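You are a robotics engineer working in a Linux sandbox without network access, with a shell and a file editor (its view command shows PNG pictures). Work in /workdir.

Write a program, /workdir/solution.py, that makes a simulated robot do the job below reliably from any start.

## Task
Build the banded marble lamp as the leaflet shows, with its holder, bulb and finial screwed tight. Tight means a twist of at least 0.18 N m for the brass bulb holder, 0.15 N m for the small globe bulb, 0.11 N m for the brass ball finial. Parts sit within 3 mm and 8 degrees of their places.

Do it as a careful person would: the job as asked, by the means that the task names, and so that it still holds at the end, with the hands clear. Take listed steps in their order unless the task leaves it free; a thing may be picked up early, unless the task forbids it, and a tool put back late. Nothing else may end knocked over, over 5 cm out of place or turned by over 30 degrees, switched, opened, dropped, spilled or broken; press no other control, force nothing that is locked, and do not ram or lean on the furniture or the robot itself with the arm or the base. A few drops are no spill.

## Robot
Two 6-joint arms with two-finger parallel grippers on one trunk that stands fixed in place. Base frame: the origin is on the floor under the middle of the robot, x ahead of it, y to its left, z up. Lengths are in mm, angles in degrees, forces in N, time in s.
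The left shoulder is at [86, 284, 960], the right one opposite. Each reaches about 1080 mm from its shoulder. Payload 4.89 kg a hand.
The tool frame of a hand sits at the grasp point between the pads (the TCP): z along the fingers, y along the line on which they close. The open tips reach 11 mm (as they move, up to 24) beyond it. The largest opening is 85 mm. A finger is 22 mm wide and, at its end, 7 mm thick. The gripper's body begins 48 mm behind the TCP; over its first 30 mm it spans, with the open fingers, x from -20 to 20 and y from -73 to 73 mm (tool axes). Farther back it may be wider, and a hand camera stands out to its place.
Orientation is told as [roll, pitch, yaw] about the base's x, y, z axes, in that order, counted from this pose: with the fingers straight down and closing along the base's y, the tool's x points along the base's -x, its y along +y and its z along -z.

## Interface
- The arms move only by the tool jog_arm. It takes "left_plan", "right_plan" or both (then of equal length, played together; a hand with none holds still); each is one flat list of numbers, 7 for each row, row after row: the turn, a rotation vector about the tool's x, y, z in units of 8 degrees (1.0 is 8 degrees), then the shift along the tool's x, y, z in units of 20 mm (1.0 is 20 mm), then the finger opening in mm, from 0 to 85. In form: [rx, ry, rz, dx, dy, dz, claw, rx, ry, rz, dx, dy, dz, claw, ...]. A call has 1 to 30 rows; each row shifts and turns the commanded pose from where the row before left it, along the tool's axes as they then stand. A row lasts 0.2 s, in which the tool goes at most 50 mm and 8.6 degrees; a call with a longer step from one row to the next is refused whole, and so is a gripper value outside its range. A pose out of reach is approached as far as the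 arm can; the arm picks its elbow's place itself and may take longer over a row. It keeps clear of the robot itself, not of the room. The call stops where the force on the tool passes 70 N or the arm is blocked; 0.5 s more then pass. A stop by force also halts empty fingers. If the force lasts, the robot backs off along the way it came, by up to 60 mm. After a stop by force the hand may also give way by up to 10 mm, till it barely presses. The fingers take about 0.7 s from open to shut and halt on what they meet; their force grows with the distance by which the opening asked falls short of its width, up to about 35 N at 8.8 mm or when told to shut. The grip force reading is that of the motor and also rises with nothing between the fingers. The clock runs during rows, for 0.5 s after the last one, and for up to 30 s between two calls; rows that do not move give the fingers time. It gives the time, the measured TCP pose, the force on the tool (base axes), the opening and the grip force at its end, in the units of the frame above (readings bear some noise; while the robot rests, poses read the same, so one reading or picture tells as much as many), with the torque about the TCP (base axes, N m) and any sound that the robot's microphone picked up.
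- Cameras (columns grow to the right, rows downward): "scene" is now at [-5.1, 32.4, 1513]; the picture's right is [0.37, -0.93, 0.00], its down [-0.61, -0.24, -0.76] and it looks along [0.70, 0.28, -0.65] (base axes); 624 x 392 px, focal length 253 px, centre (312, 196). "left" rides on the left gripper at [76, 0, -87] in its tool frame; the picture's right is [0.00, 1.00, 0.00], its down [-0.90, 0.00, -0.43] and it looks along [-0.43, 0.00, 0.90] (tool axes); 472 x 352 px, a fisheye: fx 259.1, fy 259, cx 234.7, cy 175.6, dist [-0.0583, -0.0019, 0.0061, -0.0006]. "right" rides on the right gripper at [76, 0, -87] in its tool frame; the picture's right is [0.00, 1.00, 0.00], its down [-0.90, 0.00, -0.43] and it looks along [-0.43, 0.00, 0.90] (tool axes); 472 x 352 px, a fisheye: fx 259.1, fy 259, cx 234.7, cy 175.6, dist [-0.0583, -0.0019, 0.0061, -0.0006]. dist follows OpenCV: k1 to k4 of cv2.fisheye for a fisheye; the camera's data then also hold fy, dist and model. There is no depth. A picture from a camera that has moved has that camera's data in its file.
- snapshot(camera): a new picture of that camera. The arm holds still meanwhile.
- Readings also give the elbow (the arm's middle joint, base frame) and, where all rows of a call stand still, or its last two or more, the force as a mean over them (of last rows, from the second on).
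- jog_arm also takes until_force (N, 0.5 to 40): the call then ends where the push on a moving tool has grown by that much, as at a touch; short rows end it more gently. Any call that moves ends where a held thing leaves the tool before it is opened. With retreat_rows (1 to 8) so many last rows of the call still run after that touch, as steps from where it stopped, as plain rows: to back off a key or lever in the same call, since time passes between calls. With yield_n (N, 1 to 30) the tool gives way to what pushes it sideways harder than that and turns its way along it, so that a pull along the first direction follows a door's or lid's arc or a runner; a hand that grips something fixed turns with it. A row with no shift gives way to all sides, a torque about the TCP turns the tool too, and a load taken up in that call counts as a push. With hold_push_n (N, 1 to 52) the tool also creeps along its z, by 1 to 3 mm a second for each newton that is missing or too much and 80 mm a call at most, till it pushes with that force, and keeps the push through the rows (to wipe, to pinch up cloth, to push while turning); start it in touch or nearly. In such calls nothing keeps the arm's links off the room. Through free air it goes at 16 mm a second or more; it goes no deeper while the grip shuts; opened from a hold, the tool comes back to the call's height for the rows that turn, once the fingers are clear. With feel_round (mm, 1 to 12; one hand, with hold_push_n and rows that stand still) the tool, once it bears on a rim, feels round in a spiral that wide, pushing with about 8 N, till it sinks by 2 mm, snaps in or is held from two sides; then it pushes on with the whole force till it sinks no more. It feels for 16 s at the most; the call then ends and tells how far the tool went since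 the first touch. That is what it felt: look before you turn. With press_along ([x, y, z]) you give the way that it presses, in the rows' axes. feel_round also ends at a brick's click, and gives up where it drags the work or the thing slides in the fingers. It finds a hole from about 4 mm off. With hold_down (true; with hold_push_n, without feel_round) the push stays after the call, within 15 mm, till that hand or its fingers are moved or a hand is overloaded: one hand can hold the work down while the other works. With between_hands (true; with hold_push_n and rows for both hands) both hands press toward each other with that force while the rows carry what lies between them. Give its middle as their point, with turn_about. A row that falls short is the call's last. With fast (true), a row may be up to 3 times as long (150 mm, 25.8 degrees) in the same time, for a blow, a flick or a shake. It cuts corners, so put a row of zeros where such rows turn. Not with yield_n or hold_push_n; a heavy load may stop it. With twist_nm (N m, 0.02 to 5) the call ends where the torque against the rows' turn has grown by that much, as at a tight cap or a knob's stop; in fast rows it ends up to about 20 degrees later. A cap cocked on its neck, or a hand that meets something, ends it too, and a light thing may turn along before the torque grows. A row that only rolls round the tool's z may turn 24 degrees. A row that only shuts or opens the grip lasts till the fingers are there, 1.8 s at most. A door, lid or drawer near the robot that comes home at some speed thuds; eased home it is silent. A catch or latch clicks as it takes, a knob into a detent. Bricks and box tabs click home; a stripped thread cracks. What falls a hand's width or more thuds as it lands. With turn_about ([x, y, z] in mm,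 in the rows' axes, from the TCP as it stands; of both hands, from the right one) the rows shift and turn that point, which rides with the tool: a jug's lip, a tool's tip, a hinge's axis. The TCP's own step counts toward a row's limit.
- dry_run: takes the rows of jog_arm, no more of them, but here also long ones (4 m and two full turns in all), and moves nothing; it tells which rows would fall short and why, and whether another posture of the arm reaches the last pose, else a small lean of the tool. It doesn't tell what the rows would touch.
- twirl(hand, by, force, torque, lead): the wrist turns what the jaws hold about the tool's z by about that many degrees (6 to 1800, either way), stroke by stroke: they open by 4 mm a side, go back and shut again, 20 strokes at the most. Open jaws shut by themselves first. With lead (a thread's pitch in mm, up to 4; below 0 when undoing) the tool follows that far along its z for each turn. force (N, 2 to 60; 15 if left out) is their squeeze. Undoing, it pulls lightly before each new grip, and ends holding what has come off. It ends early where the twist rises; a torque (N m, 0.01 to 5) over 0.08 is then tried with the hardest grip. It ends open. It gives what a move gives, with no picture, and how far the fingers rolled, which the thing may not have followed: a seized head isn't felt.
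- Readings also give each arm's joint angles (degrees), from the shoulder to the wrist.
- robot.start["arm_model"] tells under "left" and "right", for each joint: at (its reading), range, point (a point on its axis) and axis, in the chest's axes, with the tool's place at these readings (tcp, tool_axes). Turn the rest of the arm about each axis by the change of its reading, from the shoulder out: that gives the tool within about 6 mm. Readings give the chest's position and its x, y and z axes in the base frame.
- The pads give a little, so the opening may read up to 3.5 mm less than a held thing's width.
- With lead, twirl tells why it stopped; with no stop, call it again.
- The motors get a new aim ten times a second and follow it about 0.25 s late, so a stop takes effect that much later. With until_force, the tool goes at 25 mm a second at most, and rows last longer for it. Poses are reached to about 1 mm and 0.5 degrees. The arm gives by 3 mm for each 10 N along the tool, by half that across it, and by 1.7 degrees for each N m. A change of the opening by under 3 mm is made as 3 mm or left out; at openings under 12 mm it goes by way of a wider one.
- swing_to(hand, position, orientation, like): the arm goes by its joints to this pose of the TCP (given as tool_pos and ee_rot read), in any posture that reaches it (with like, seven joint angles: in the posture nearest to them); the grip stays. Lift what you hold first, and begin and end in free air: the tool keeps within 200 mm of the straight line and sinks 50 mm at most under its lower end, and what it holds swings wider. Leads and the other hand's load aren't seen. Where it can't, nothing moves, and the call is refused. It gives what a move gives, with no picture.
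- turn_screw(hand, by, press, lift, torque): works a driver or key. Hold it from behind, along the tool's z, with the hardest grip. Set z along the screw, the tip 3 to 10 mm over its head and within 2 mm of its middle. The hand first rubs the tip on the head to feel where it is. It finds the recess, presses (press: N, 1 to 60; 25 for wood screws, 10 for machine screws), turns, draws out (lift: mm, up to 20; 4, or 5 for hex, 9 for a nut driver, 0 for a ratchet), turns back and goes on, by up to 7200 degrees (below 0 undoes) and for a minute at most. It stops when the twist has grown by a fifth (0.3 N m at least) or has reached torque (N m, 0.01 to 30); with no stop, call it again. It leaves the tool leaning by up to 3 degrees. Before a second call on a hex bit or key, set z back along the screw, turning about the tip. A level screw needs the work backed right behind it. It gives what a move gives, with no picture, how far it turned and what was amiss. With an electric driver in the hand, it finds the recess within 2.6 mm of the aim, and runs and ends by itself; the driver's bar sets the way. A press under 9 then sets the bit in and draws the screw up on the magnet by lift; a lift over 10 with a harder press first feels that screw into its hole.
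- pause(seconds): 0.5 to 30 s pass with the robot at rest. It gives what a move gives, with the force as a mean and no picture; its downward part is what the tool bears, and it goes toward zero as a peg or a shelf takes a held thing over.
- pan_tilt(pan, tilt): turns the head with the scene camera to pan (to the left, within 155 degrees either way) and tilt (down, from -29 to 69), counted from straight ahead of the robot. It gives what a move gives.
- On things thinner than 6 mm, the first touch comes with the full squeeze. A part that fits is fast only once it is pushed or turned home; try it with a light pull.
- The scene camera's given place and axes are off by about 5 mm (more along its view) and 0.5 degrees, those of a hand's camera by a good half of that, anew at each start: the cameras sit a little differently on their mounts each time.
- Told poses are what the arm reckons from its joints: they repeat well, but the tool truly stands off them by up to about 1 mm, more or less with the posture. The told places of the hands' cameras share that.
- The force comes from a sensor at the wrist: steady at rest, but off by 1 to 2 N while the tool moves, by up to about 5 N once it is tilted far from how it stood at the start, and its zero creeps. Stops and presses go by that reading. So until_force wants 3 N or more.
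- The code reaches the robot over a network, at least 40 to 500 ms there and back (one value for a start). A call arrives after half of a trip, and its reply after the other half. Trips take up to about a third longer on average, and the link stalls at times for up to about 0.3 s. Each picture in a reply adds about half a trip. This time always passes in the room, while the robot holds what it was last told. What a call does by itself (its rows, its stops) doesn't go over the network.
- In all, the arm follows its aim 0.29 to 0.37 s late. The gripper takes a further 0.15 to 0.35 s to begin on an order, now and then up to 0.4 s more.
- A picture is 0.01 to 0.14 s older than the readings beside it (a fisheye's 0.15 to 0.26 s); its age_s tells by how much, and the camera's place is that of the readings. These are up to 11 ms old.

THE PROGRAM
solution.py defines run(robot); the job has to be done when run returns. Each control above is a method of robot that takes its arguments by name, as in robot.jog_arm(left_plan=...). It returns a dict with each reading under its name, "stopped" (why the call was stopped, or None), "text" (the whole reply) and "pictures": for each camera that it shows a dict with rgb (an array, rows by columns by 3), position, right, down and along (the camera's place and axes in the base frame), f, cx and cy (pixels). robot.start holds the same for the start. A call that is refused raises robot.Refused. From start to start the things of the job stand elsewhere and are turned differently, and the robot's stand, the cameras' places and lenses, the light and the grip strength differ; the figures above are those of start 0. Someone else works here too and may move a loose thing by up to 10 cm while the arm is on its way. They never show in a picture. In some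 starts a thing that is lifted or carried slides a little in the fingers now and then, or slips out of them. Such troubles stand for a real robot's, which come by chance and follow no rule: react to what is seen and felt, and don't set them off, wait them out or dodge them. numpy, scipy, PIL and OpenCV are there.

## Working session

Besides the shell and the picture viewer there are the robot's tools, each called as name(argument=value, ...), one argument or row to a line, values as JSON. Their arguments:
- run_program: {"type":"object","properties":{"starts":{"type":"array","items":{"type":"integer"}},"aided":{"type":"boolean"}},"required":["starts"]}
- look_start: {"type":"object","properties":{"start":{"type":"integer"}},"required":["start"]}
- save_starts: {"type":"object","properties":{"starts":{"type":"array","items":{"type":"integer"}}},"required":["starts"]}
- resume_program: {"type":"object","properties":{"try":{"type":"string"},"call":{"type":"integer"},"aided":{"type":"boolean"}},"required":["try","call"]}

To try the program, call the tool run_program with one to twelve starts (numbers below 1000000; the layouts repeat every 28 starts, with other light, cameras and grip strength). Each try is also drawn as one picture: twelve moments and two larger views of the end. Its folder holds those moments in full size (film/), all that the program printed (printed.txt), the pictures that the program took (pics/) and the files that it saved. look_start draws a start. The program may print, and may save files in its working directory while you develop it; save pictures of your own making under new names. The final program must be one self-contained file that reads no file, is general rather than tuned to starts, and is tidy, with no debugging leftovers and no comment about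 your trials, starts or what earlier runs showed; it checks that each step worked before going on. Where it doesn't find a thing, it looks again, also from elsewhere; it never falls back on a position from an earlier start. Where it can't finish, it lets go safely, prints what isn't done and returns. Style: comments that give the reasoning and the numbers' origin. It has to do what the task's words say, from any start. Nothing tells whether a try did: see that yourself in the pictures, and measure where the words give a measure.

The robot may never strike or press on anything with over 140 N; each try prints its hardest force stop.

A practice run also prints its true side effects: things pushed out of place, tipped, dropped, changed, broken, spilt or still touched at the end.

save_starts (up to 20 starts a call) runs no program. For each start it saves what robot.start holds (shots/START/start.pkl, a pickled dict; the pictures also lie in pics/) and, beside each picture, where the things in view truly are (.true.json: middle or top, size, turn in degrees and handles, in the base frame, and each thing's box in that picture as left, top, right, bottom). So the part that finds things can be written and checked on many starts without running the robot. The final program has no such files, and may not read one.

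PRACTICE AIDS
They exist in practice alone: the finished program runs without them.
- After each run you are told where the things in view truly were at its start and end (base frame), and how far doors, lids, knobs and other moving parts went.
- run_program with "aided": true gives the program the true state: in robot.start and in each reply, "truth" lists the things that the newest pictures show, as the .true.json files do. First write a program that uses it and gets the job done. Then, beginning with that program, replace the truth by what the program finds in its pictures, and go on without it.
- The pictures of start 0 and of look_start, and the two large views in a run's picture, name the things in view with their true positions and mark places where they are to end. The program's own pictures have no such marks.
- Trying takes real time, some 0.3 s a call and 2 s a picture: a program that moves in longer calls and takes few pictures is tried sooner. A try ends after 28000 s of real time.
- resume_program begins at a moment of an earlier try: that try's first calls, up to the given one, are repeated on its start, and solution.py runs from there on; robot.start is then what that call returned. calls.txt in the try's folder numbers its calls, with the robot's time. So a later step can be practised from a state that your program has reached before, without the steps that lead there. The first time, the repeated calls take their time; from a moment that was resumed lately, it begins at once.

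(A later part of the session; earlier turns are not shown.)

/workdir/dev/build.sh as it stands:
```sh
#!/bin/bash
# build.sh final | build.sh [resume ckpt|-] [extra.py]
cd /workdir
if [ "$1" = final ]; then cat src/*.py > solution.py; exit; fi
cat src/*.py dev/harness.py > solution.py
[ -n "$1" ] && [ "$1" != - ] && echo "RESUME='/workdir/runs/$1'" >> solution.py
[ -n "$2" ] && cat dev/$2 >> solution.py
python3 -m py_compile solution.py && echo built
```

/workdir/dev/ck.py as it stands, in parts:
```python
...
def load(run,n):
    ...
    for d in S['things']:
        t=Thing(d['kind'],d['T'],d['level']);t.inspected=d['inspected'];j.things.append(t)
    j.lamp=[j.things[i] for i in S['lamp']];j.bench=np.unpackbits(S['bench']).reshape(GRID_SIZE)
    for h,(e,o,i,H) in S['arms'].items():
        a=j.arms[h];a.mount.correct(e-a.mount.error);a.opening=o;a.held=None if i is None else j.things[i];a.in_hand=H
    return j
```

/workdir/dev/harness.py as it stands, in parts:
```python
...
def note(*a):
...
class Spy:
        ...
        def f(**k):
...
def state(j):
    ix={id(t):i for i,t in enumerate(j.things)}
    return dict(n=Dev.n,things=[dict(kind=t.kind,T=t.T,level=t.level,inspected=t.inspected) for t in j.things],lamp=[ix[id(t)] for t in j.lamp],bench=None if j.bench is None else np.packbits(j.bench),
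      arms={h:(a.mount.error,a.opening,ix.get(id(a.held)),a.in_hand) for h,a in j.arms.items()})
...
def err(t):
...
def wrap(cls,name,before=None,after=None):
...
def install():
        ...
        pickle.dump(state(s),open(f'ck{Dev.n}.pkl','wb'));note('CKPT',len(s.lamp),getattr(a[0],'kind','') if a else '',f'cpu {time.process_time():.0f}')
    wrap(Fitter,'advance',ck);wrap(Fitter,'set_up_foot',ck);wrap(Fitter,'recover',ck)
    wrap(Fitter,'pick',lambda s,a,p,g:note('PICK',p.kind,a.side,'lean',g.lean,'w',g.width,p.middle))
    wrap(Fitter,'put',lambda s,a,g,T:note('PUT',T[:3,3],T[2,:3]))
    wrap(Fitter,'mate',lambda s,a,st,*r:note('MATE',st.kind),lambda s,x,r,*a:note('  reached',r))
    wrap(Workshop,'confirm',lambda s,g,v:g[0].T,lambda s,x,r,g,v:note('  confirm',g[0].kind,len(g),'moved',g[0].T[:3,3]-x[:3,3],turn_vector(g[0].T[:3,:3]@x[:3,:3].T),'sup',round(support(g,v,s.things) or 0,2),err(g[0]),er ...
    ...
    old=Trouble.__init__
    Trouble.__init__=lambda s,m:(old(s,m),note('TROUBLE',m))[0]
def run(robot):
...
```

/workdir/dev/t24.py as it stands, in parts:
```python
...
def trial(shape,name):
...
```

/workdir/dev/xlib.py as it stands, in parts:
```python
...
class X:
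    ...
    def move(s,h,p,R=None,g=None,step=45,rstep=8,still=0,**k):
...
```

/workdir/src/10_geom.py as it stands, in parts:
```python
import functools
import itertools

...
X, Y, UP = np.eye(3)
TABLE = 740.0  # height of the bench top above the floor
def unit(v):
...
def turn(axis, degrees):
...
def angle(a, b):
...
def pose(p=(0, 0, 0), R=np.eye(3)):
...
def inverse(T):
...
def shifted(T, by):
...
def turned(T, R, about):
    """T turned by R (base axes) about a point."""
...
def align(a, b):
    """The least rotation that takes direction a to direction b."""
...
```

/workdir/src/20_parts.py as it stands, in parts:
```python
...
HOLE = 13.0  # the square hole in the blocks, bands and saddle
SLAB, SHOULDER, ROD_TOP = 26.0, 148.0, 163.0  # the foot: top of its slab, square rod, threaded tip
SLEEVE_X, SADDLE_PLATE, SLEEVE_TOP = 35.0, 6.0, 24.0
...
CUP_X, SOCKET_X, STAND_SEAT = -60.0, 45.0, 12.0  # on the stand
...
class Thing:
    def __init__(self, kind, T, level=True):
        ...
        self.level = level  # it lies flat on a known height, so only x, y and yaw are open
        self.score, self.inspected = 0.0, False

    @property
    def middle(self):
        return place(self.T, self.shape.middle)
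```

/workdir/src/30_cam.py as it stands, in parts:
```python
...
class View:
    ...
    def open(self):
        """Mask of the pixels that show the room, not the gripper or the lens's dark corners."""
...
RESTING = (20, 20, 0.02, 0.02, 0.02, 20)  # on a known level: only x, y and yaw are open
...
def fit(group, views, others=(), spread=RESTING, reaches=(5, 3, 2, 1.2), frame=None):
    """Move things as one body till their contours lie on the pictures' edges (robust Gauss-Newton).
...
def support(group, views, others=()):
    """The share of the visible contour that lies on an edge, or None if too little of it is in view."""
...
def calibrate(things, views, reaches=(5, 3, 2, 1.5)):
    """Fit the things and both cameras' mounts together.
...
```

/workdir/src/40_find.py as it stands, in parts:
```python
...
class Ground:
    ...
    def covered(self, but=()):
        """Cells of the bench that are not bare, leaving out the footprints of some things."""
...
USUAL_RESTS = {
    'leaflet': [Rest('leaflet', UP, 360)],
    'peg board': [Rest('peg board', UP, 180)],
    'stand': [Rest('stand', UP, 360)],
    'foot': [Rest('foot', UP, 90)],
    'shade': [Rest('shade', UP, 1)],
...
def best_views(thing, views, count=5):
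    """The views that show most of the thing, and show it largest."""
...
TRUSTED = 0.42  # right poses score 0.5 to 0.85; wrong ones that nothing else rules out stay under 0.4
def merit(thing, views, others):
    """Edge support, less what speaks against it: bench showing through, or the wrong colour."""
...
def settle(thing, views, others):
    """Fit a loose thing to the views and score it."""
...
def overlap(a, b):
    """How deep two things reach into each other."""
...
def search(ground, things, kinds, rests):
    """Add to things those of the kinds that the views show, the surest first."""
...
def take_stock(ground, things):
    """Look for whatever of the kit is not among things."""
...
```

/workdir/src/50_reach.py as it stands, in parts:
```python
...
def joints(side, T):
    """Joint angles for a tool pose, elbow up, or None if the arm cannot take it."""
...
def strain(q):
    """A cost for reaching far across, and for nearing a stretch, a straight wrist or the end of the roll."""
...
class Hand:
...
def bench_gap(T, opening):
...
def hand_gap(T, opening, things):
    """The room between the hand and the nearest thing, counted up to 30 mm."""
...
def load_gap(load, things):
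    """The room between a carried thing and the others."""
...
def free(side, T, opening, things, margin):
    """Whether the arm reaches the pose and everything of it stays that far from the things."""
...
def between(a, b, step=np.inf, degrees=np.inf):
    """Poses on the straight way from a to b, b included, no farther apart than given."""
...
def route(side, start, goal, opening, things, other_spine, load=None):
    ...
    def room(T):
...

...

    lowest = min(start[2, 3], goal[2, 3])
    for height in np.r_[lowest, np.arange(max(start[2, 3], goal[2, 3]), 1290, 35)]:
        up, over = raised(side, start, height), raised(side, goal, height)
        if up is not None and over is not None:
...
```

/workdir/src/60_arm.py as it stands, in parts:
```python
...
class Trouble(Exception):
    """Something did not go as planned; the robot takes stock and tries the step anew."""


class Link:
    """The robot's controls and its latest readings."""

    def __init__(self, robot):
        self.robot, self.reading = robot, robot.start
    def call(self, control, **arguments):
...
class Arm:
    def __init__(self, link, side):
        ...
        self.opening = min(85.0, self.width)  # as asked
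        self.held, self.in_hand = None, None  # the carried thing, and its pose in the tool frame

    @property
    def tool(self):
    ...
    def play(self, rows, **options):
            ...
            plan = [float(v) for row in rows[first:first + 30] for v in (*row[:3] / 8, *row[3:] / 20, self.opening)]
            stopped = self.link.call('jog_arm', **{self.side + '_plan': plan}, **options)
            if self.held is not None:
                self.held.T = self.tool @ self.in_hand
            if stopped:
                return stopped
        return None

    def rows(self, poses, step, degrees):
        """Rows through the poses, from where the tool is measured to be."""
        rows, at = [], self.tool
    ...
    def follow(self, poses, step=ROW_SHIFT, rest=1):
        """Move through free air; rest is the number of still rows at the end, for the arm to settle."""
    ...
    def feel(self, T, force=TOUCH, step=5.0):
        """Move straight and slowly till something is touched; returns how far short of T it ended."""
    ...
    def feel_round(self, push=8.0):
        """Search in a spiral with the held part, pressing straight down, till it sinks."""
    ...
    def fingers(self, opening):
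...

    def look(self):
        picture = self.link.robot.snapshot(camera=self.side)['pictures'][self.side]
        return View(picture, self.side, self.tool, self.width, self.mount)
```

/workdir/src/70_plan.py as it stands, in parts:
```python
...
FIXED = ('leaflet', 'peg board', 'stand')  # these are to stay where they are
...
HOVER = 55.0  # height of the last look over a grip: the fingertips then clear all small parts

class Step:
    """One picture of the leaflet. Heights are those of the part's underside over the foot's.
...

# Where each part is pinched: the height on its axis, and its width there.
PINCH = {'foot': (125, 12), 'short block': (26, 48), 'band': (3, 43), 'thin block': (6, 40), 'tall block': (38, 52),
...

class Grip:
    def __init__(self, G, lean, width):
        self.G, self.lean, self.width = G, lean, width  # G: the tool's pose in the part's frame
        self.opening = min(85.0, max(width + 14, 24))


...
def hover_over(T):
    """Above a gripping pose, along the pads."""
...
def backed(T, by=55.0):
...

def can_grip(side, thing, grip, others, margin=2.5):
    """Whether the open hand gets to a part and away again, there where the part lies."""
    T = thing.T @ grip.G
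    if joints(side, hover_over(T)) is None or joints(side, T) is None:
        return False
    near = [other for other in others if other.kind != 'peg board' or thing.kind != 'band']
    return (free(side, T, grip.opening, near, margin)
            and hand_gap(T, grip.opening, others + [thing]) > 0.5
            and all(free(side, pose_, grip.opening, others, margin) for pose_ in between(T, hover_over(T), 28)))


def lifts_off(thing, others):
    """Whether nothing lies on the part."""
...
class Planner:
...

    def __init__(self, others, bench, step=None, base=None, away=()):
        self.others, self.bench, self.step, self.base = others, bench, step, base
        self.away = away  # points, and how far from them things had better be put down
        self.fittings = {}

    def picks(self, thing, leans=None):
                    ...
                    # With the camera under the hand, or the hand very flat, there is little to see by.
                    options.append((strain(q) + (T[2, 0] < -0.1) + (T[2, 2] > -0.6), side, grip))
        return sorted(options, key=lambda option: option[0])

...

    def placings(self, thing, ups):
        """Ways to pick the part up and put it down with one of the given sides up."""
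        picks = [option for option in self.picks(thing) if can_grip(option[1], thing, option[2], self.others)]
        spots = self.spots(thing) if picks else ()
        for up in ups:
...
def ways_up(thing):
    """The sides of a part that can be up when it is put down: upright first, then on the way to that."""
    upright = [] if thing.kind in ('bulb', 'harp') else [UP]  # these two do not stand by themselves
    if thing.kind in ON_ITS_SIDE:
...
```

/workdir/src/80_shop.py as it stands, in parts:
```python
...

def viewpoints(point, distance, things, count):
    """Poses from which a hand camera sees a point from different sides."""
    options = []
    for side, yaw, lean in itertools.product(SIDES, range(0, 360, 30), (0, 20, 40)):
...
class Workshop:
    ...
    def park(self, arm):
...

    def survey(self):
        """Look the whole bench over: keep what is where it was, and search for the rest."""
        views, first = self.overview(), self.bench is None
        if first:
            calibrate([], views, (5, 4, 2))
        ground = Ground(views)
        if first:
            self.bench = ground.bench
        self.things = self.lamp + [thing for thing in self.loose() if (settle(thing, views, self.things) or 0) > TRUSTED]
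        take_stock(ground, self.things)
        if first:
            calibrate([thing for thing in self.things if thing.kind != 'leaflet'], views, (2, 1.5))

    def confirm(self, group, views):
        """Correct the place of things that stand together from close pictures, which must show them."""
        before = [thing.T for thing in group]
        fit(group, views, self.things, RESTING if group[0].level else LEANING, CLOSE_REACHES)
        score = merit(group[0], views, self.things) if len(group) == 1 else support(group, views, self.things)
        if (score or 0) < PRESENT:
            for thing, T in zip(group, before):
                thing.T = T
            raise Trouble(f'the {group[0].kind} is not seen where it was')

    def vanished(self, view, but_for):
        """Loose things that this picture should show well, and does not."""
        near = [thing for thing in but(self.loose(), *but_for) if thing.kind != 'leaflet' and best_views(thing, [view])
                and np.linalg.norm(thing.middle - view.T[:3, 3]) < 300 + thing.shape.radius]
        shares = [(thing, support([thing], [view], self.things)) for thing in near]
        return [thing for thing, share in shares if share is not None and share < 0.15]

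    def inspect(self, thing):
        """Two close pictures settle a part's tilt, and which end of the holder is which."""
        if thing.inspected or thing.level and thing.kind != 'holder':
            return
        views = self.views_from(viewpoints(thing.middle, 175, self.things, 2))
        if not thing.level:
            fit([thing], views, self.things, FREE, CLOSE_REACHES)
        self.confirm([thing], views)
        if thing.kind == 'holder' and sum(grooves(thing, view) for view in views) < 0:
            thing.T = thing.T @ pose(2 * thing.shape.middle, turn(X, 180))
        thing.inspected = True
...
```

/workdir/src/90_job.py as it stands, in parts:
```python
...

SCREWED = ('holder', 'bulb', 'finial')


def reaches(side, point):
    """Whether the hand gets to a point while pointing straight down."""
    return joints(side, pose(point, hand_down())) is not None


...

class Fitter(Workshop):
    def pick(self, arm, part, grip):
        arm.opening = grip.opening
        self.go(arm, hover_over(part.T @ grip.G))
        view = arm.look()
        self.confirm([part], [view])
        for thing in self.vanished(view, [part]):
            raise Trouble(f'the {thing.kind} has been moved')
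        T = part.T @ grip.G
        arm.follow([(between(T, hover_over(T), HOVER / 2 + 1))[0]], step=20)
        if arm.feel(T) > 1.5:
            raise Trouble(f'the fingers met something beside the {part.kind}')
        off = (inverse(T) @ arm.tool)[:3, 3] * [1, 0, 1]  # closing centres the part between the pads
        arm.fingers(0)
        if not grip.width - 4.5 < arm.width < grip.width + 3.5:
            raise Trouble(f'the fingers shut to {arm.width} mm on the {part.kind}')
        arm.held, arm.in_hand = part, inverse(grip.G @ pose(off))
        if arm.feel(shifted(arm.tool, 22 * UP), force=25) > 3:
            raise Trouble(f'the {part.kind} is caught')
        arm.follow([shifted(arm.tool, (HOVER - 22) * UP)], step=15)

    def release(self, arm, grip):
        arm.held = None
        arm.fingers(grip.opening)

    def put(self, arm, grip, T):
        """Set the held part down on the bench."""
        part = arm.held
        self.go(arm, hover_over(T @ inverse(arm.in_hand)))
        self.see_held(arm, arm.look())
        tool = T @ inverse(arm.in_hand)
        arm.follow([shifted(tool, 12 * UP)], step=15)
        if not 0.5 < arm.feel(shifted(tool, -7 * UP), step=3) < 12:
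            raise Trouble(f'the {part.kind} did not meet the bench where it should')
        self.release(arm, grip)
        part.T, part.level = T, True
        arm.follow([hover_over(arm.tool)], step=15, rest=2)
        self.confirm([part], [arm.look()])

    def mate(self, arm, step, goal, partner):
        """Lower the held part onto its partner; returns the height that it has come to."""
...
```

```bash
cd /workdir; cp -r src /tmp/src_v1; python3 - <<'EOF'
import re
def sub(path, a, b, n=1):
    s=open(path).read(); assert s.count(a)>=1, (path,a); open(path,'w').write(s.replace(a,b) if n==0 else s.replace(a,b,n))

# ---- parts
sub('src/20_parts.py', "        self.score, self.inspected = 0.0, False\n", "        self.score, self.inspected, self.doubted = 0.0, False, False\n")
sub('src/20_parts.py', "SLAB, SHOULDER, ROD_TOP = 26.0, 148.0, 163.0", "SLAB, SHOULDER, ROD_TOP = 26.0, 148.5, 163.0")
# ---- route
sub('src/50_reach.py', """    lowest = min(start[2, 3], goal[2, 3])
    for height in np.r_[lowest, np.arange(max(start[2, 3], goal[2, 3]), 1290, 35)]:
""", """    heights = np.r_[min(start[2, 3], goal[2, 3]), np.arange(max(start[2, 3], goal[2, 3]), 1290, 35)]
    if load is None and np.linalg.norm((goal - start)[:2, 3]) > 120:
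        # A load stays low, in case it falls. An empty hand passes over any loose thing, wherever that now is.
        heights = np.unique(np.maximum(heights, TABLE + ROD_TOP + 35))
    for height in heights:
""")
# ---- arm
sub('src/60_arm.py', '''    """Something did not go as planned; the robot takes stock and tries the step anew."""
''', '''    """Something did not go as planned; the robot takes stock and tries the step anew."""

    def __init__(self, message, *doubted):
        super().__init__(message)
        for thing in doubted:  # it will be searched for afresh
            thing.doubted = True
''')
sub('src/60_arm.py', """        self.held, self.in_hand = None, None  # the carried thing, and its pose in the tool frame
""", """        self.held, self.in_hand = None, None  # the carried thing, and its pose in the tool frame
        self.source = None  # how that thing lay before
""")
sub('src/60_arm.py', """            stopped = self.link.call('jog_arm', **{self.side + '_plan': plan}, **options)
            if self.held is not None:
                self.held.T = self.tool @ self.in_hand
            if stopped:
                return stopped
        return None
""", """            stopped = self.link.call('jog_arm', **{self.side + '_plan': plan}, **options)
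            if self.held is not None:
                self.held.T = self.tool @ self.in_hand
                if self.empty:
                    raise Trouble(f'the {self.held.kind} has slipped out')
            if stopped:
                return stopped
        return None
""")
sub('src/60_arm.py', """    @property
    def force(self):
        return np.array(self.link.reading[self.side + '_contact_force'])
""", """    @property
    def empty(self):
        \"\"\"Whether the fingers have shut on nothing. On the thinnest part, the shade's curved wall, they read 4 mm.\"\"\"
        return self.width < 1.2 or 'left the tool' in (self.link.reading.get('stopped') or '')
""")
sub('src/60_arm.py', """    def look(self):
""", """    def twirl(self, by, torque, pitch):
        \"\"\"Returns how far the fingers rolled, and why they stopped early.\"\"\"
        stopped = self.link.call('twirl', hand=self.side, by=int(by), force=15, torque=torque, lead=float(np.sign(by) * pitch))
        self.opening = min(85.0, self.width)
        return abs(self.link.reading.get('fingers rolled', 0)), stopped

    def look(self):
""")
# ---- plan
s=open('src/70_plan.py').read()
a=s.index('class Step:'); b=s.index('# Where each part is pinched')
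s=s[:a]+'''class Thread:
    """needed is the task's twist. More is asked, but well under what makes the fingers slip or the foot spin."""

    def __init__(self, pitch, needed, asked):
        self.pitch, self.needed, self.asked = pitch, needed, asked


class Step:
    """One picture of the leaflet. Heights are those of the part's underside over the foot's.

    seat: where it ends; meets: where it first touches its partner; rests: where it lies on its
    thread, unscrewed; clears: from where on it can move sideways. leans: the usable grips, best
    first. aside: how far it is held back so that the camera sees the partner past it.
    """

    def __init__(self, kind, seat, meets, leans, yaws, aside=0.0, clears=None, rests=None, thread=None):
        self.kind, self.seat, self.meets, self.leans, self.yaws, self.aside = kind, seat, meets, leans, yaws, aside
        self.rests, self.thread = seat if rests is None else rests, thread
        self.clears = (meets if clears is None else clears) + 18
        # A part is home once it is nearer its rest than the last ledge that could hold it up.
        ledge = SHOULDER if seat < SHOULDER and meets == ROD_TOP else meets
        self.home = self.rests + min(5.0, (ledge - self.rests) / 2)

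    def goals(self, base):
        return [base @ pose(self.seat * UP, turn(UP, yaw)) for yaw in self.yaws]

    def stand_off(self, seated):
        """The tool's pose for the look before fitting, from its pose with the part seated."""
        return shifted(seated, (self.meets + 18 - self.seat) * UP - self.aside * unit(seated[:3, 0] * [1, 1, 0]))


SQUARE, ROUND = range(0, 360, 90), range(0, 360, 30)
# On the rod the hand leans by 39 degrees or more: the rod then passes the palm, and the camera
# looks straight down on the part. For the lowest block it leans more, to keep the camera off the rod.
STEPS = [
    Step('short block', 26, ROD_TOP, (3, 4), SQUARE, 50),
    Step('band', 58, ROD_TOP, (3, 4), SQUARE, 42),
    Step('thin block', 64, ROD_TOP, (3, 4), SQUARE, 42),
    Step('band', 76, ROD_TOP, (3, 4), SQUARE, 42),
    Step('thin block', 82, ROD_TOP, (3, 4), SQUARE, 42),
    Step('band', 94, ROD_TOP, (3, 4, 2), SQUARE, 42),
    Step('tall block', 100, ROD_TOP, (3, 4, 2), SQUARE, 55),
    Step('saddle', 144, ROD_TOP, (0, 1, 2, -1), SQUARE, 50),
    Step('holder', 150, ROD_TOP, (0,), ROUND, 25, rests=157.5, thread=Thread(1.5, 0.18, 0.27)),
    # The bulb's twist passes through the holder, so that it draws that up once more.
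    Step('bulb', 168, 190, (0,), ROUND, 25, rests=178.5, thread=Thread(3.0, 0.15, 0.33)),
    Step('harp', 150, 168, (0,), (0, 180), clears=249),
    Step('shade', 166, 181, (0, 1, -1, 2), range(30, 390, 60), clears=280),
    Step('finial', 268.5, 280, (0,), ROUND, 25, rests=275, thread=Thread(1.0, 0.11, 0.19)),
]

# The bulb and the harp do not stand by themselves; the stand holds them upright, at these places on it.
# In its spare cup the bulb waits while the hand changes to a grip from above.
STOWING = {
    'bulb': (Step('bulb', STAND_SEAT, 30, (-3, 4, 3, -4, 5, -2, 2), ROUND), CUP_X),
    'harp': (Step('harp', STAND_SEAT, 30, (3, 4, -3, -4), (0, 180)), SOCKET_X),
}

'''+s[b:]
a=s.index('def can_grip'); b=s.index('def lifts_off')
s=s[:a]+'''def can_grip(side, thing, grip, others, margin=2.5):
    """Whether the open hand gets to a part and away again, there where the part lies."""
    T = thing.T @ grip.G
    if joints(side, hover_over(T)) is None or not free(side, T, grip.opening, others + [thing], 0.5):
        return False
    # What a part rests on is as well known as the part itself, and needs no margin.
    near = [other for other in others if overlap(thing, other) < (-12 if (thing.kind, other.kind) == ('band', 'peg board') else -2)]
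    return all(free(side, pose_, grip.opening, near, margin) for pose_ in [T] + between(T, hover_over(T), 28))


'''+s[b:]
s=s.replace('''    def __init__(self, others, bench, step=None, base=None, away=()):
        self.others, self.bench, self.step, self.base = others, bench, step, base
        self.away = away  # points, and how far from them things had better be put down
''','''    def __init__(self, others, bench, step=None, base=None, away=(), shunned=()):
        self.others, self.bench, self.step, self.base = others, bench, step, base
        self.shunned = shunned  # poses of the tool at which something went wrong
        # Points, and how far from them things had better be put down.
        self.away = list(away) + [(T[:3, 3], 60) for T in shunned]
''')
s=s.replace('''                    options.append((strain(q) + (T[2, 0] < -0.1) + (T[2, 2] > -0.6), side, grip))
''','''                    cost = strain(q) + (T[2, 0] < -0.1) + (T[2, 2] > -0.6)
                    cost += 4 * sum(np.allclose(T[:3, 3], S[:3, 3], atol=20) and angle(T[:3, 0], S[:3, 0]) < 10 for S in self.shunned)
                    options.append((cost, side, grip))
''')
s=s.replace('''    def placings(self, thing, ups):
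        """Ways to pick the part up and put it down with one of the given sides up."""
        picks = [option for option in self.picks(thing) if can_grip(option[1], thing, option[2], self.others)]
''','''    def placings(self, thing, ups, picks=None):
        """Ways to pick the part up and put it down with one of the given sides up."""
        picks = picks or [option for option in self.picks(thing) if can_grip(option[1], thing, option[2], self.others)]
''')
s=s.replace("upright = [] if thing.kind in ('bulb', 'harp') else [UP]  # these two do not stand by themselves","upright = [] if thing.kind in STOWING else [UP]")
open('src/70_plan.py','w').write(s)

# ---- shop
s=open('src/80_shop.py').read()
a=s.index('    def survey(self):'); b=s.index('    def vanished')
s=s[:a]+'''    def survey(self):
        """Look the whole bench over: keep what is where it was, and search for the rest."""
        views, first = self.overview(), self.bench is None
        if first:
            calibrate([], views, (5, 4, 2))
        ground = Ground(views)
        if first:
            self.bench = ground.bench
        if len(self.lamp) == 1:  # a bare foot is set up anew, wherever it now stands
            self.lamp = []
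        self.things = self.lamp + [thing for thing in self.loose()
                                   if not thing.doubted and (settle(thing, views, self.things) or 0) > TRUSTED]
        if self.lamp:
            self.find_lamp(ground)
        take_stock(ground, self.things)
        if first:
            calibrate([thing for thing in self.things if thing.kind != 'leaflet'], views, (2, 1.5))

    def find_lamp(self, ground):
        """The lamp, as far as it is built, is where it was or else where the bench shows a foot."""
        foot = self.lamp[0]
        on_foot = [inverse(foot.T) @ part.T for part in self.lamp]
        guesses = ground.guesses('foot', USUAL_RESTS['foot'], ground.covered(self.loose()), 3)
        places = [foot.T] + [max((guess.T @ pose(R=turn(UP, yaw)) for yaw in SQUARE), key=lambda T: T[:3, 0] @ foot.T[:3, 0])
                             for guess in guesses]
        trials = [[Thing(part.kind, T @ local) for part, local in zip(self.lamp, on_foot)] for T in places]
        best = max(trials, key=lambda trial: fit(trial, best_views(trial[0], ground.views), trial + self.loose()) or 0)
        for part, found in zip(self.lamp, best):
            part.T = found.T

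    def confirm(self, group, views):
        """Correct the place of things that stand together from close pictures, which must show them."""
        before = [thing.T for thing in group]
        fit(group, views, self.things, RESTING if group[0].level else LEANING, CLOSE_REACHES)
        score = merit(group[0], views, self.things) if len(group) == 1 else support(group, views, self.things)
        if (score or 0) < PRESENT:
            for thing, T in zip(group, before):
                thing.T = T
            raise Trouble(f'the {group[0].kind} is not seen where it was', group[0])
        for i, thing in enumerate(group):
            if i and thing.kind in PLAY:
                fit(group[i:], views, self.things, PLAY[thing.kind], CLOSE_REACHES[1:], thing.T)

'''+s[b:]
s=s.replace('''

def viewpoints(''','''# On the lamp the saddle can turn a little about the rod, and the harp rocks in its sleeves.
PLAY = {'saddle': (0.05, 0.05, 0.02, 0.02, 0.02, 3), 'harp': (0.2, 0.2, 0.02, 1.5, 0.2, 0.2)}


def viewpoints(''',1)
open('src/80_shop.py','w').write(s)

# ---- job
s=open('src/90_job.py').read()
a=s.index('class Fitter(')
s=s[:a]+'''class Fitter(Workshop):
    def __init__(self, robot):
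        super().__init__(robot)
        self.shunned = []  # poses of the tool at which something went wrong

    def base(self):
        """The frame of the part last fitted, at the height of the foot's underside."""
        return self.lamp[-1].T @ pose(-([0] + [step.seat for step in STEPS])[len(self.lamp) - 1] * UP)

    def partner(self, step):
        """What this step's part goes onto, and the frame from which its heights count."""
        if step in STEPS:
            return self.lamp, self.base()
        stand = self.loose('stand')
        if not stand:
            raise Trouble('the stand is not to be seen')
        return stand, stand[0].T @ pose(STOWING[step.kind][1] * X)

    def planner(self, part, step=None, without=(), away=()):
        away = list(away) + [(foot.middle, 190) for foot in self.lamp[:1]]  # the shade's radius and the hand's
        return Planner(but(self.things, part, *without), self.bench, step, step and self.partner(step)[1], away, self.shunned)

    # ---- single moves, each of which checks that it worked

    def pick(self, arm, part, grip):
        arm.opening = grip.opening
        self.go(arm, hover_over(part.T @ grip.G))
        view = arm.look()
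        self.confirm([part], [view])
        for thing in self.vanished(view, [part]):
            raise Trouble(f'the {thing.kind} has been moved', thing)
        T = part.T @ grip.G
        self.shunned.append(T)  # till the part is up
        if arm.feel(between(T, hover_over(T), 20)[0]) > 3 or arm.feel(T) > 1.5:
            raise Trouble(f'the fingers met something at the {part.kind}', part)
        off = (inverse(T) @ arm.tool)[:3, 3] * [1, 0, 1]  # closing centres the part between the pads
        arm.fingers(0)
        if arm.empty or not grip.width - 4.5 < arm.width < grip.width + 3.5:
            raise Trouble(f'the fingers shut to {arm.width} mm on the {part.kind}', part)
        arm.held, arm.in_hand, arm.source = part, inverse(grip.G @ pose(off)), part.T
        # The foot weighs 9 N and no other part over 3 N: a harder pull would lift what the part is caught on.
        if arm.feel(shifted(arm.tool, 22 * UP), force=25 if part.kind == 'foot' else 9) > 3:
            arm.feel(T)
            self.release(arm)
            raise Trouble(f'the {part.kind} is caught', part)
        self.shunned.pop()
        arm.follow([shifted(arm.tool, (HOVER - 22) * UP)], step=15)

    def release(self, arm):
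        arm.held = None
        arm.fingers(opening_for(arm.width))

    def put(self, arm, T):
        """Set the held part down on the bench."""
        part = arm.held
        self.go(arm, hover_over(T @ inverse(arm.in_hand)))
        self.see_held(arm, arm.look())
        tool = T @ inverse(arm.in_hand)
        arm.follow([shifted(tool, (HOVER - 10) * UP)], step=15, rest=0)
        if not 0.5 < arm.feel(shifted(tool, -7 * UP), step=4) < 13:
            self.shunned.append(tool)
            raise Trouble(f'the {part.kind} did not meet the bench where it should')
        self.release(arm)
        part.T, part.level = T, True
        arm.follow([hover_over(arm.tool)], step=15, rest=2)
        self.confirm([part], [arm.look()])

    def mate(self, arm, step, goal):
        """Lower the held part onto its partner till it is home; returns the pose of its seat."""
        part, on_base = arm.held, inverse(self.partner(step)[1]) @ goal

        def tool_at(height):
            T = shifted(self.partner(step)[1] @ on_base, (height - step.seat) * UP)
            tool = T @ inverse(arm.in_hand)
            # Twirling turns about the tool's z, so that has to be plumb.
            return turned(tool, align(tool[:3, 2], -UP), T[:3, 3]) if step.thread else tool

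        def height():
            return part.T[2, 3] - TABLE

        def sink():
            arm.feel(shifted(arm.tool, (step.rests - 7 - height()) * UP))
            if step.home < height() < step.home + 6:  # it may only have slid in the fingers
                self.see_held(arm, arm.look())
            return height() < step.home

        for _ in range(3):
            self.go(arm, step.stand_off(tool_at(step.seat)))
            # Part and partner in one picture: what is left of the camera's errors shifts both alike.
            view = arm.look()
            self.see_held(arm, view)
            self.confirm(self.partner(step)[0], [view])
            if step.thread and angle(arm.in_hand[:3, 2], -UP) > 4:
                raise Trouble(f'the {part.kind} sits askew in the fingers')
            for over in (18, 8, 4):  # each short move ends nearer its aim than a long one does
                arm.follow([tool_at(step.meets + over)], step=15)
            stuck_at = np.inf
            while not sink():
                if height() > stuck_at - 2:
                    break
                stuck_at = height()
                arm.feel_round()
            else:
                if height() < step.rests - 5:
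                    raise Trouble(f'the {part.kind} met nothing', *self.partner(step)[0][:1])
                return self.partner(step)[1] @ on_base
            arm.feel(shifted(arm.tool, (step.meets + 18 - height()) * UP), force=12)
        raise Trouble(f'the {part.kind} does not go on')

    def screw(self, arm, step):
        """Twirl the part till it is tight. The turns that this takes show whether it ran down its thread."""
        part, thread, arm.held = arm.held, step.thread, None
        turns, rolled, torque = 360 * (step.rests - step.seat) / thread.pitch, 0, thread.asked
        for _ in range(8):
            more, stopped = arm.twirl(np.clip(turns + 540 - rolled, 90, 1800), torque, thread.pitch)
            rolled += more
            if stopped and 'torque asked for' in stopped:
                if rolled > 0.6 * turns:
                    return
                break
            if stopped:  # the fingers slip before the twist is reached: a smaller margin has to do
                torque = max(0.85 * torque, 1.3 * thread.needed)
            elif rolled > turns + 700:
                break
        self.unscrew(arm, step, part, rolled)
        raise Trouble(f'the {part.kind} does not run on its thread', part)

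    def unscrew(self, arm, step, part, turns):
        """Undo a part; twirl ends holding it once it has come off."""
        rolled = 0
        while rolled < turns + 720 and arm.width > PINCH[part.kind][1] + 3:
            rolled += max(arm.twirl(-900, 1.5 * step.thread.asked, step.thread.pitch)[0], 300)
        arm.fingers(0)
        arm.held = part

    def attach(self, arm, step, goal):
        part = arm.held
        seat = self.mate(arm, step, goal)
        if step.thread:
            self.screw(arm, step)
            seat = self.base() @ pose(step.seat * UP)
        else:
            self.release(arm)
        part.T, part.level = seat, True
        if step in STEPS:
            self.lamp.append(part)
        arm.follow([backed(arm.tool)], step=15, rest=2)
        view = arm.look()
        self.confirm(self.lamp if step in STEPS else self.partner(step)[0] + [part], [view])
        self.check_seated(part, view)

    def check_seated(self, part, view):
        pass

    # ---- setting up

    def set_up_foot(self):
        """Make the next move toward standing the foot where both arms can work on it."""
        if not self.loose('foot'):
            raise Trouble('the foot is not to be seen')
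        foot = self.loose('foot')[0]
        others = but(self.things, foot)
        for site in itertools.islice(sites(self.bench, foot, others), 20):
            # A part lying near the lamp would leave the leaning hand no room.
            lying_near = [thing for thing in in_the_way(site, others, 65) if thing.kind in SCREWED and not upright(thing)]
            if any(self.shift_aside(thing, [(site.middle, 190)]) for thing in in_the_way(site, others) + lying_near):
                return
            if not in_the_way(site, others, 8) and (site.T is foot.T or self.move_foot(foot, site, others)):
                self.lamp = [foot]
                return
        raise Trouble('there is no place to build the lamp')

    def move_foot(self, foot, site, others):
        """Carry the foot by its rod, under which its weight hangs plumb."""
        ways = []
        for cost, side, grip in self.planner(foot).picks(foot, range(-2, 5)):
            for yaw in SQUARE if can_grip(side, foot, grip, others) else ():
                there = Thing('foot', site.T @ pose(R=turn(UP, yaw)))
                if can_grip(side, there, grip, others):
                    ways.append((cost + strain(joints(side, there.T @ grip.G)) + abs(grip.lean - 1) / 4
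                                 + angle(there.T[:3, 0], foot.T[:3, 0]) / 180, side, grip, there.T))
        if ways:
            _, side, grip, T = min(ways, key=lambda way: way[0])
            self.pick(self.arms[side], foot, grip)
            self.put(self.arms[side], T)
        return bool(ways)

    # ---- fitting the parts

    def begin(self, step, part, regrips):
        """Carry out the first move of a plan with so many regrips, if there is such a plan."""
        plan = lifts_off(part, but(self.things, part)) and self.planner(part, step).plan(part, regrips)
        if plan:
            side, grip, T = plan[0]
            self.pick(self.arms[side], part, grip)
            if regrips:
                self.put(self.arms[side], T)
            else:
                self.attach(self.arms[side], step, T)
        return bool(plan)

    def advance(self, step):
        """Make the next move toward fitting this step's part."""
        parts = self.loose(step.kind)
        if not parts:
            raise Trouble(f'no {step.kind} is to be seen')
        for part in parts:
            self.inspect(part)
        if step.kind in STOWING and not upright(parts[0]):
            step = STOWING[step.kind][0]
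        if not any(self.begin(step, part, regrips) for regrips in range(3) for part in parts):
            self.make_room(step, parts)

    def make_room(self, step, parts):
        """Move a loose neighbour that keeps the hand from a part."""
        pairs = [(part, other) for part in parts for other in but(self.loose(), part)
                 if other.kind not in FIXED + ('harp',) and np.linalg.norm(other.middle - part.middle) < 130 + other.shape.radius]
        for part, other in sorted(pairs, key=lambda pair: np.linalg.norm(pair[0].middle - pair[1].middle)):
            planner = self.planner(part, step, [other])
            if lifts_off(part, planner.others) and (planner.plan(part, 0) or planner.plan(part, 1)):
                if self.shift_aside(other, [(part.middle, 170)]):
                    return
        raise Trouble(f'no grip on the {step.kind} is free', *parts)

    def shift_aside(self, thing, away):
        """Put a thing elsewhere, upright if that can be had in one move."""
        if not lifts_off(thing, but(self.things, thing)):
            return False
        self.inspect(thing)
        if thing.kind == 'bulb' and not upright(thing) and self.begin(STOWING['bulb'][0], thing, 0):
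            return True
        for side, grip, there in self.planner(thing, away=away).placings(thing, ways_up(thing)):
            self.pick(self.arms[side], thing, grip)
            self.put(self.arms[side], there.T)
            return True
        return False

    # ---- when something goes wrong

    def rise(self, arm):
        """Straight up, the way it came down, till the hand and its load are clear of everything."""
        others = but(self.things, arm.held)
        for lift in range(0, 200, 15):
            T = shifted(arm.tool, lift * UP)
            if joints(arm.side, shifted(T, 15 * UP)) is None:
                break
            load = 30 if arm.held is None else load_gap(Thing(arm.held.kind, T @ arm.in_hand), others)
            if bench_gap(T, arm.width) > 45 and min(load, hand_gap(T, arm.width, others)) > 8:
                break
        if lift:
            arm.feel(T, force=25)

    def set_down(self, arm):
        """Leave what the hand holds where it can be picked up again."""
        part, grip = arm.held, Grip(inverse(arm.in_hand), 0, arm.width)
        picks = [(0, arm.side, grip)]
        for _, _, there in self.planner(part).placings(part, ways_up(Thing(part.kind, arm.source)), picks):
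            return self.put(arm, there.T)
        if part.kind in STOWING and not any(stand.doubted for stand in self.loose('stand')):
            step = STOWING[part.kind][0]
            fitting = self.planner(part, step).fitting(arm.side, grip)
            if fitting:
                return self.attach(arm, step, fitting[1])
        for _, _, there in self.planner(part).placings(part, [part.T[2, :3]], picks):
            return self.put(arm, there.T)
        raise Trouble(f'there is no place for the {part.kind}')

    def clear_hands(self):
        for arm in self.arms.values():
            if arm.held is not None and arm.width < 1.2:
                self.things.remove(arm.held)
                self.lost_at, arm.held = arm.held.middle, None
            if arm.held is None and arm.opening == 0:
                self.release(arm)
            self.rise(arm)
            if arm.held is not None:
                self.set_down(arm)

    def next_move(self):
        if not self.lamp:
            return self.set_up_foot()
        step = STEPS[len(self.lamp) - 1]
        # The finial is stood up while the lamp is still low and leaves the arms room.
        lying = step.kind == 'harp' and any(not upright(finial) for finial in self.loose('finial'))
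        return self.advance(STEPS[-1] if lying else step)

    def build(self):
        moves, unsure = collections.Counter(), True
        while len(self.lamp) <= len(STEPS) and moves[len(self.lamp)] < PATIENCE:
            moves[len(self.lamp)] += 1
            try:
                if unsure:
                    self.clear_hands()
                    self.survey()
                    unsure = False
                else:
                    self.next_move()
            except Trouble as trouble:
                print(f'{trouble}; looking again')
                unsure = True
        self.finish()

    def finish(self):
        try:
            self.clear_hands()
            for arm in self.arms.values():
                self.park(arm)
        except Trouble as trouble:
            print(trouble)
        undone = [step.kind for step in STEPS[max(len(self.lamp) - 1, 0):]]
        print('not fitted: ' + ', '.join(undone) if undone else 'the lamp is built, and holder, bulb and finial are tight')


def run(robot):
    Fitter(robot).build()
'''
s=s.replace("SCREWED = ('holder', 'bulb', 'finial')\n","SCREWED = ('holder', 'bulb', 'finial')\nPATIENCE = 12  # moves and surveys spent on one step before the robot gives up\n\n\ndef upright(thing):\n    return thing.T[2, 2] > 0.9\n")
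open('src/90_job.py','w').write(s)
sub('src/10_geom.py','import functools\n','import collections\nimport functools\n')
sub('src/70_plan.py','''class Grip:
    def __init__(self, G, lean, width):
        self.G, self.lean, self.width = G, lean, width  # G: the tool's pose in the part's frame
        self.opening = min(85.0, max(width + 14, 24))
''','''def opening_for(width):
    """7 mm to spare on each side; under 12 mm the fingers would go by way of a wider opening."""
    return min(85.0, max(width + 14, 24))


class Grip:
    def __init__(self, G, lean, width):
        self.G, self.lean, self.width = G, lean, width  # G: the tool's pose in the part's frame
        self.opening = opening_for(width)
''')
# ---- harness
s=open('dev/harness.py').read()
s=s.replace("wrap(Fitter,'advance',ck);wrap(Fitter,'set_up_foot',ck);wrap(Fitter,'recover',ck)","wrap(Fitter,'next_move',ck);wrap(Fitter,'clear_hands',ck)")
s=s.replace("wrap(Fitter,'put',lambda s,a,g,T:","wrap(Fitter,'put',lambda s,a,T:")
s=s.replace("lambda s,x,r,*a:note('  reached',r))","lambda s,x,r,a,st,*b:note('  reached',round(a.held.T[2,3]-TABLE,1),'of',st.rests))\n    wrap(Fitter,'check_seated',lambda s,p,v:note('  SEATED',p.kind,round(merit(p,[v],s.things) or 0,2),round(support([p],[v],s.things) or 0,2),err(p)))\n    wrap(Arm,'feel_round',lambda s:note('FEELROUND',s.held.kind,round(s.held.T[2,3]-TABLE,1)))")
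s=s.replace("Trouble.__init__=lambda s,m:(old(s,m),note('TROUBLE',m))[0]","Trouble.__init__=lambda s,m,*d:(old(s,m,*d),note('TROUBLE',m))[0]")
s=s.replace("inspected=t.inspected) for t in j.things]","inspected=t.inspected,doubted=t.doubted) for t in j.things],extra=dict(shunned=j.shunned,lost_at=getattr(j,'lost_at',None)),source={h:a.source for h,a in j.arms.items()}")
s=s.replace("t.inspected=d['inspected'];j.things.append(t)","t.inspected=d['inspected'];t.doubted=d.get('doubted',False);j.things.append(t)")
s=s.replace("    for h,(e,o,i,H) in S['arms'].items():\n","    j.__dict__.update(S.get('extra',{}))\n    for h,(e,o,i,H) in S['arms'].items():\n        j.arms[h].source=S.get('source',{}).get(h)\n")
open('dev/harness.py','w').write(s)
EOF
dev/build.sh; cd dev; cat > t28.py <<'EOF'
from ck import *
n=sorted(int(f.split('ck')[-1][:-4]) for f in glob.glob('/workdir/runs/011_start3/ck*'))[-2]
j=load('011_start3',n);print(n,len(j.lamp))
def pick(s,arm,part,grip): print('pick',arm.side,part.kind,grip.lean);raise SystemExit
Fitter.pick=pick;Fitter.inspect=lambda s,t:None
t=time.time()
try:j.next_move()
except SystemExit:print(time.time()-t)
EOF
python3 t28.py
```

```text
built
191 5
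pick left saddle 0
0.165266752243042
```

```bash
cd /workdir; sed -i 's/if arm.held is not None and arm.width < 1.2:/if arm.held is not None and arm.empty:/' src/90_job.py; dev/build.sh
cat > dev/sum.py <<'EOF'
"""sum.py NNN : one-screen summary of a batch"""
import sys,glob,re
for d in sorted(glob.glob(f'/workdir/runs/{sys.argv[1]}_start*'),key=lambda d:int(d.split('start')[-1])):
    L=open(d+'/log.txt').read().split('\n');s=int(d.split('start')[-1])
    ck=[l for l in L if 'CKPT' in l]
    tw=[];cur=0
    for l in L:
        m=re.search(r"fingers rolled': (-?[\d.]+)",l)
        if 'MATE' in l and cur: tw.append(cur);cur=0
        if m: cur+=int(float(m.group(1)))
    if cur: tw.append(cur)
    print(f'== {s} (L{s%28})',ck[-1] if ck else '','twirls',tw,'FR',[l.split('FEELROUND ')[1] for l in L if 'FEELROUND' in l])
    for l in L:
        if 'TROUBLE' in l or 'REFUSED' in l or 'Error' in l or ('SURVEY' in l and 'missing []' not in l) or 'heard' in l and 'twirl' not in l: print('   ',(l.split('] [(')[0] if 'SURVEY' in l else l.split(']')[0]+'] heard '+l.split("'heard'")[1][:40] if 'heard' in l else l)[:130])
EOF
```

```text
built
```

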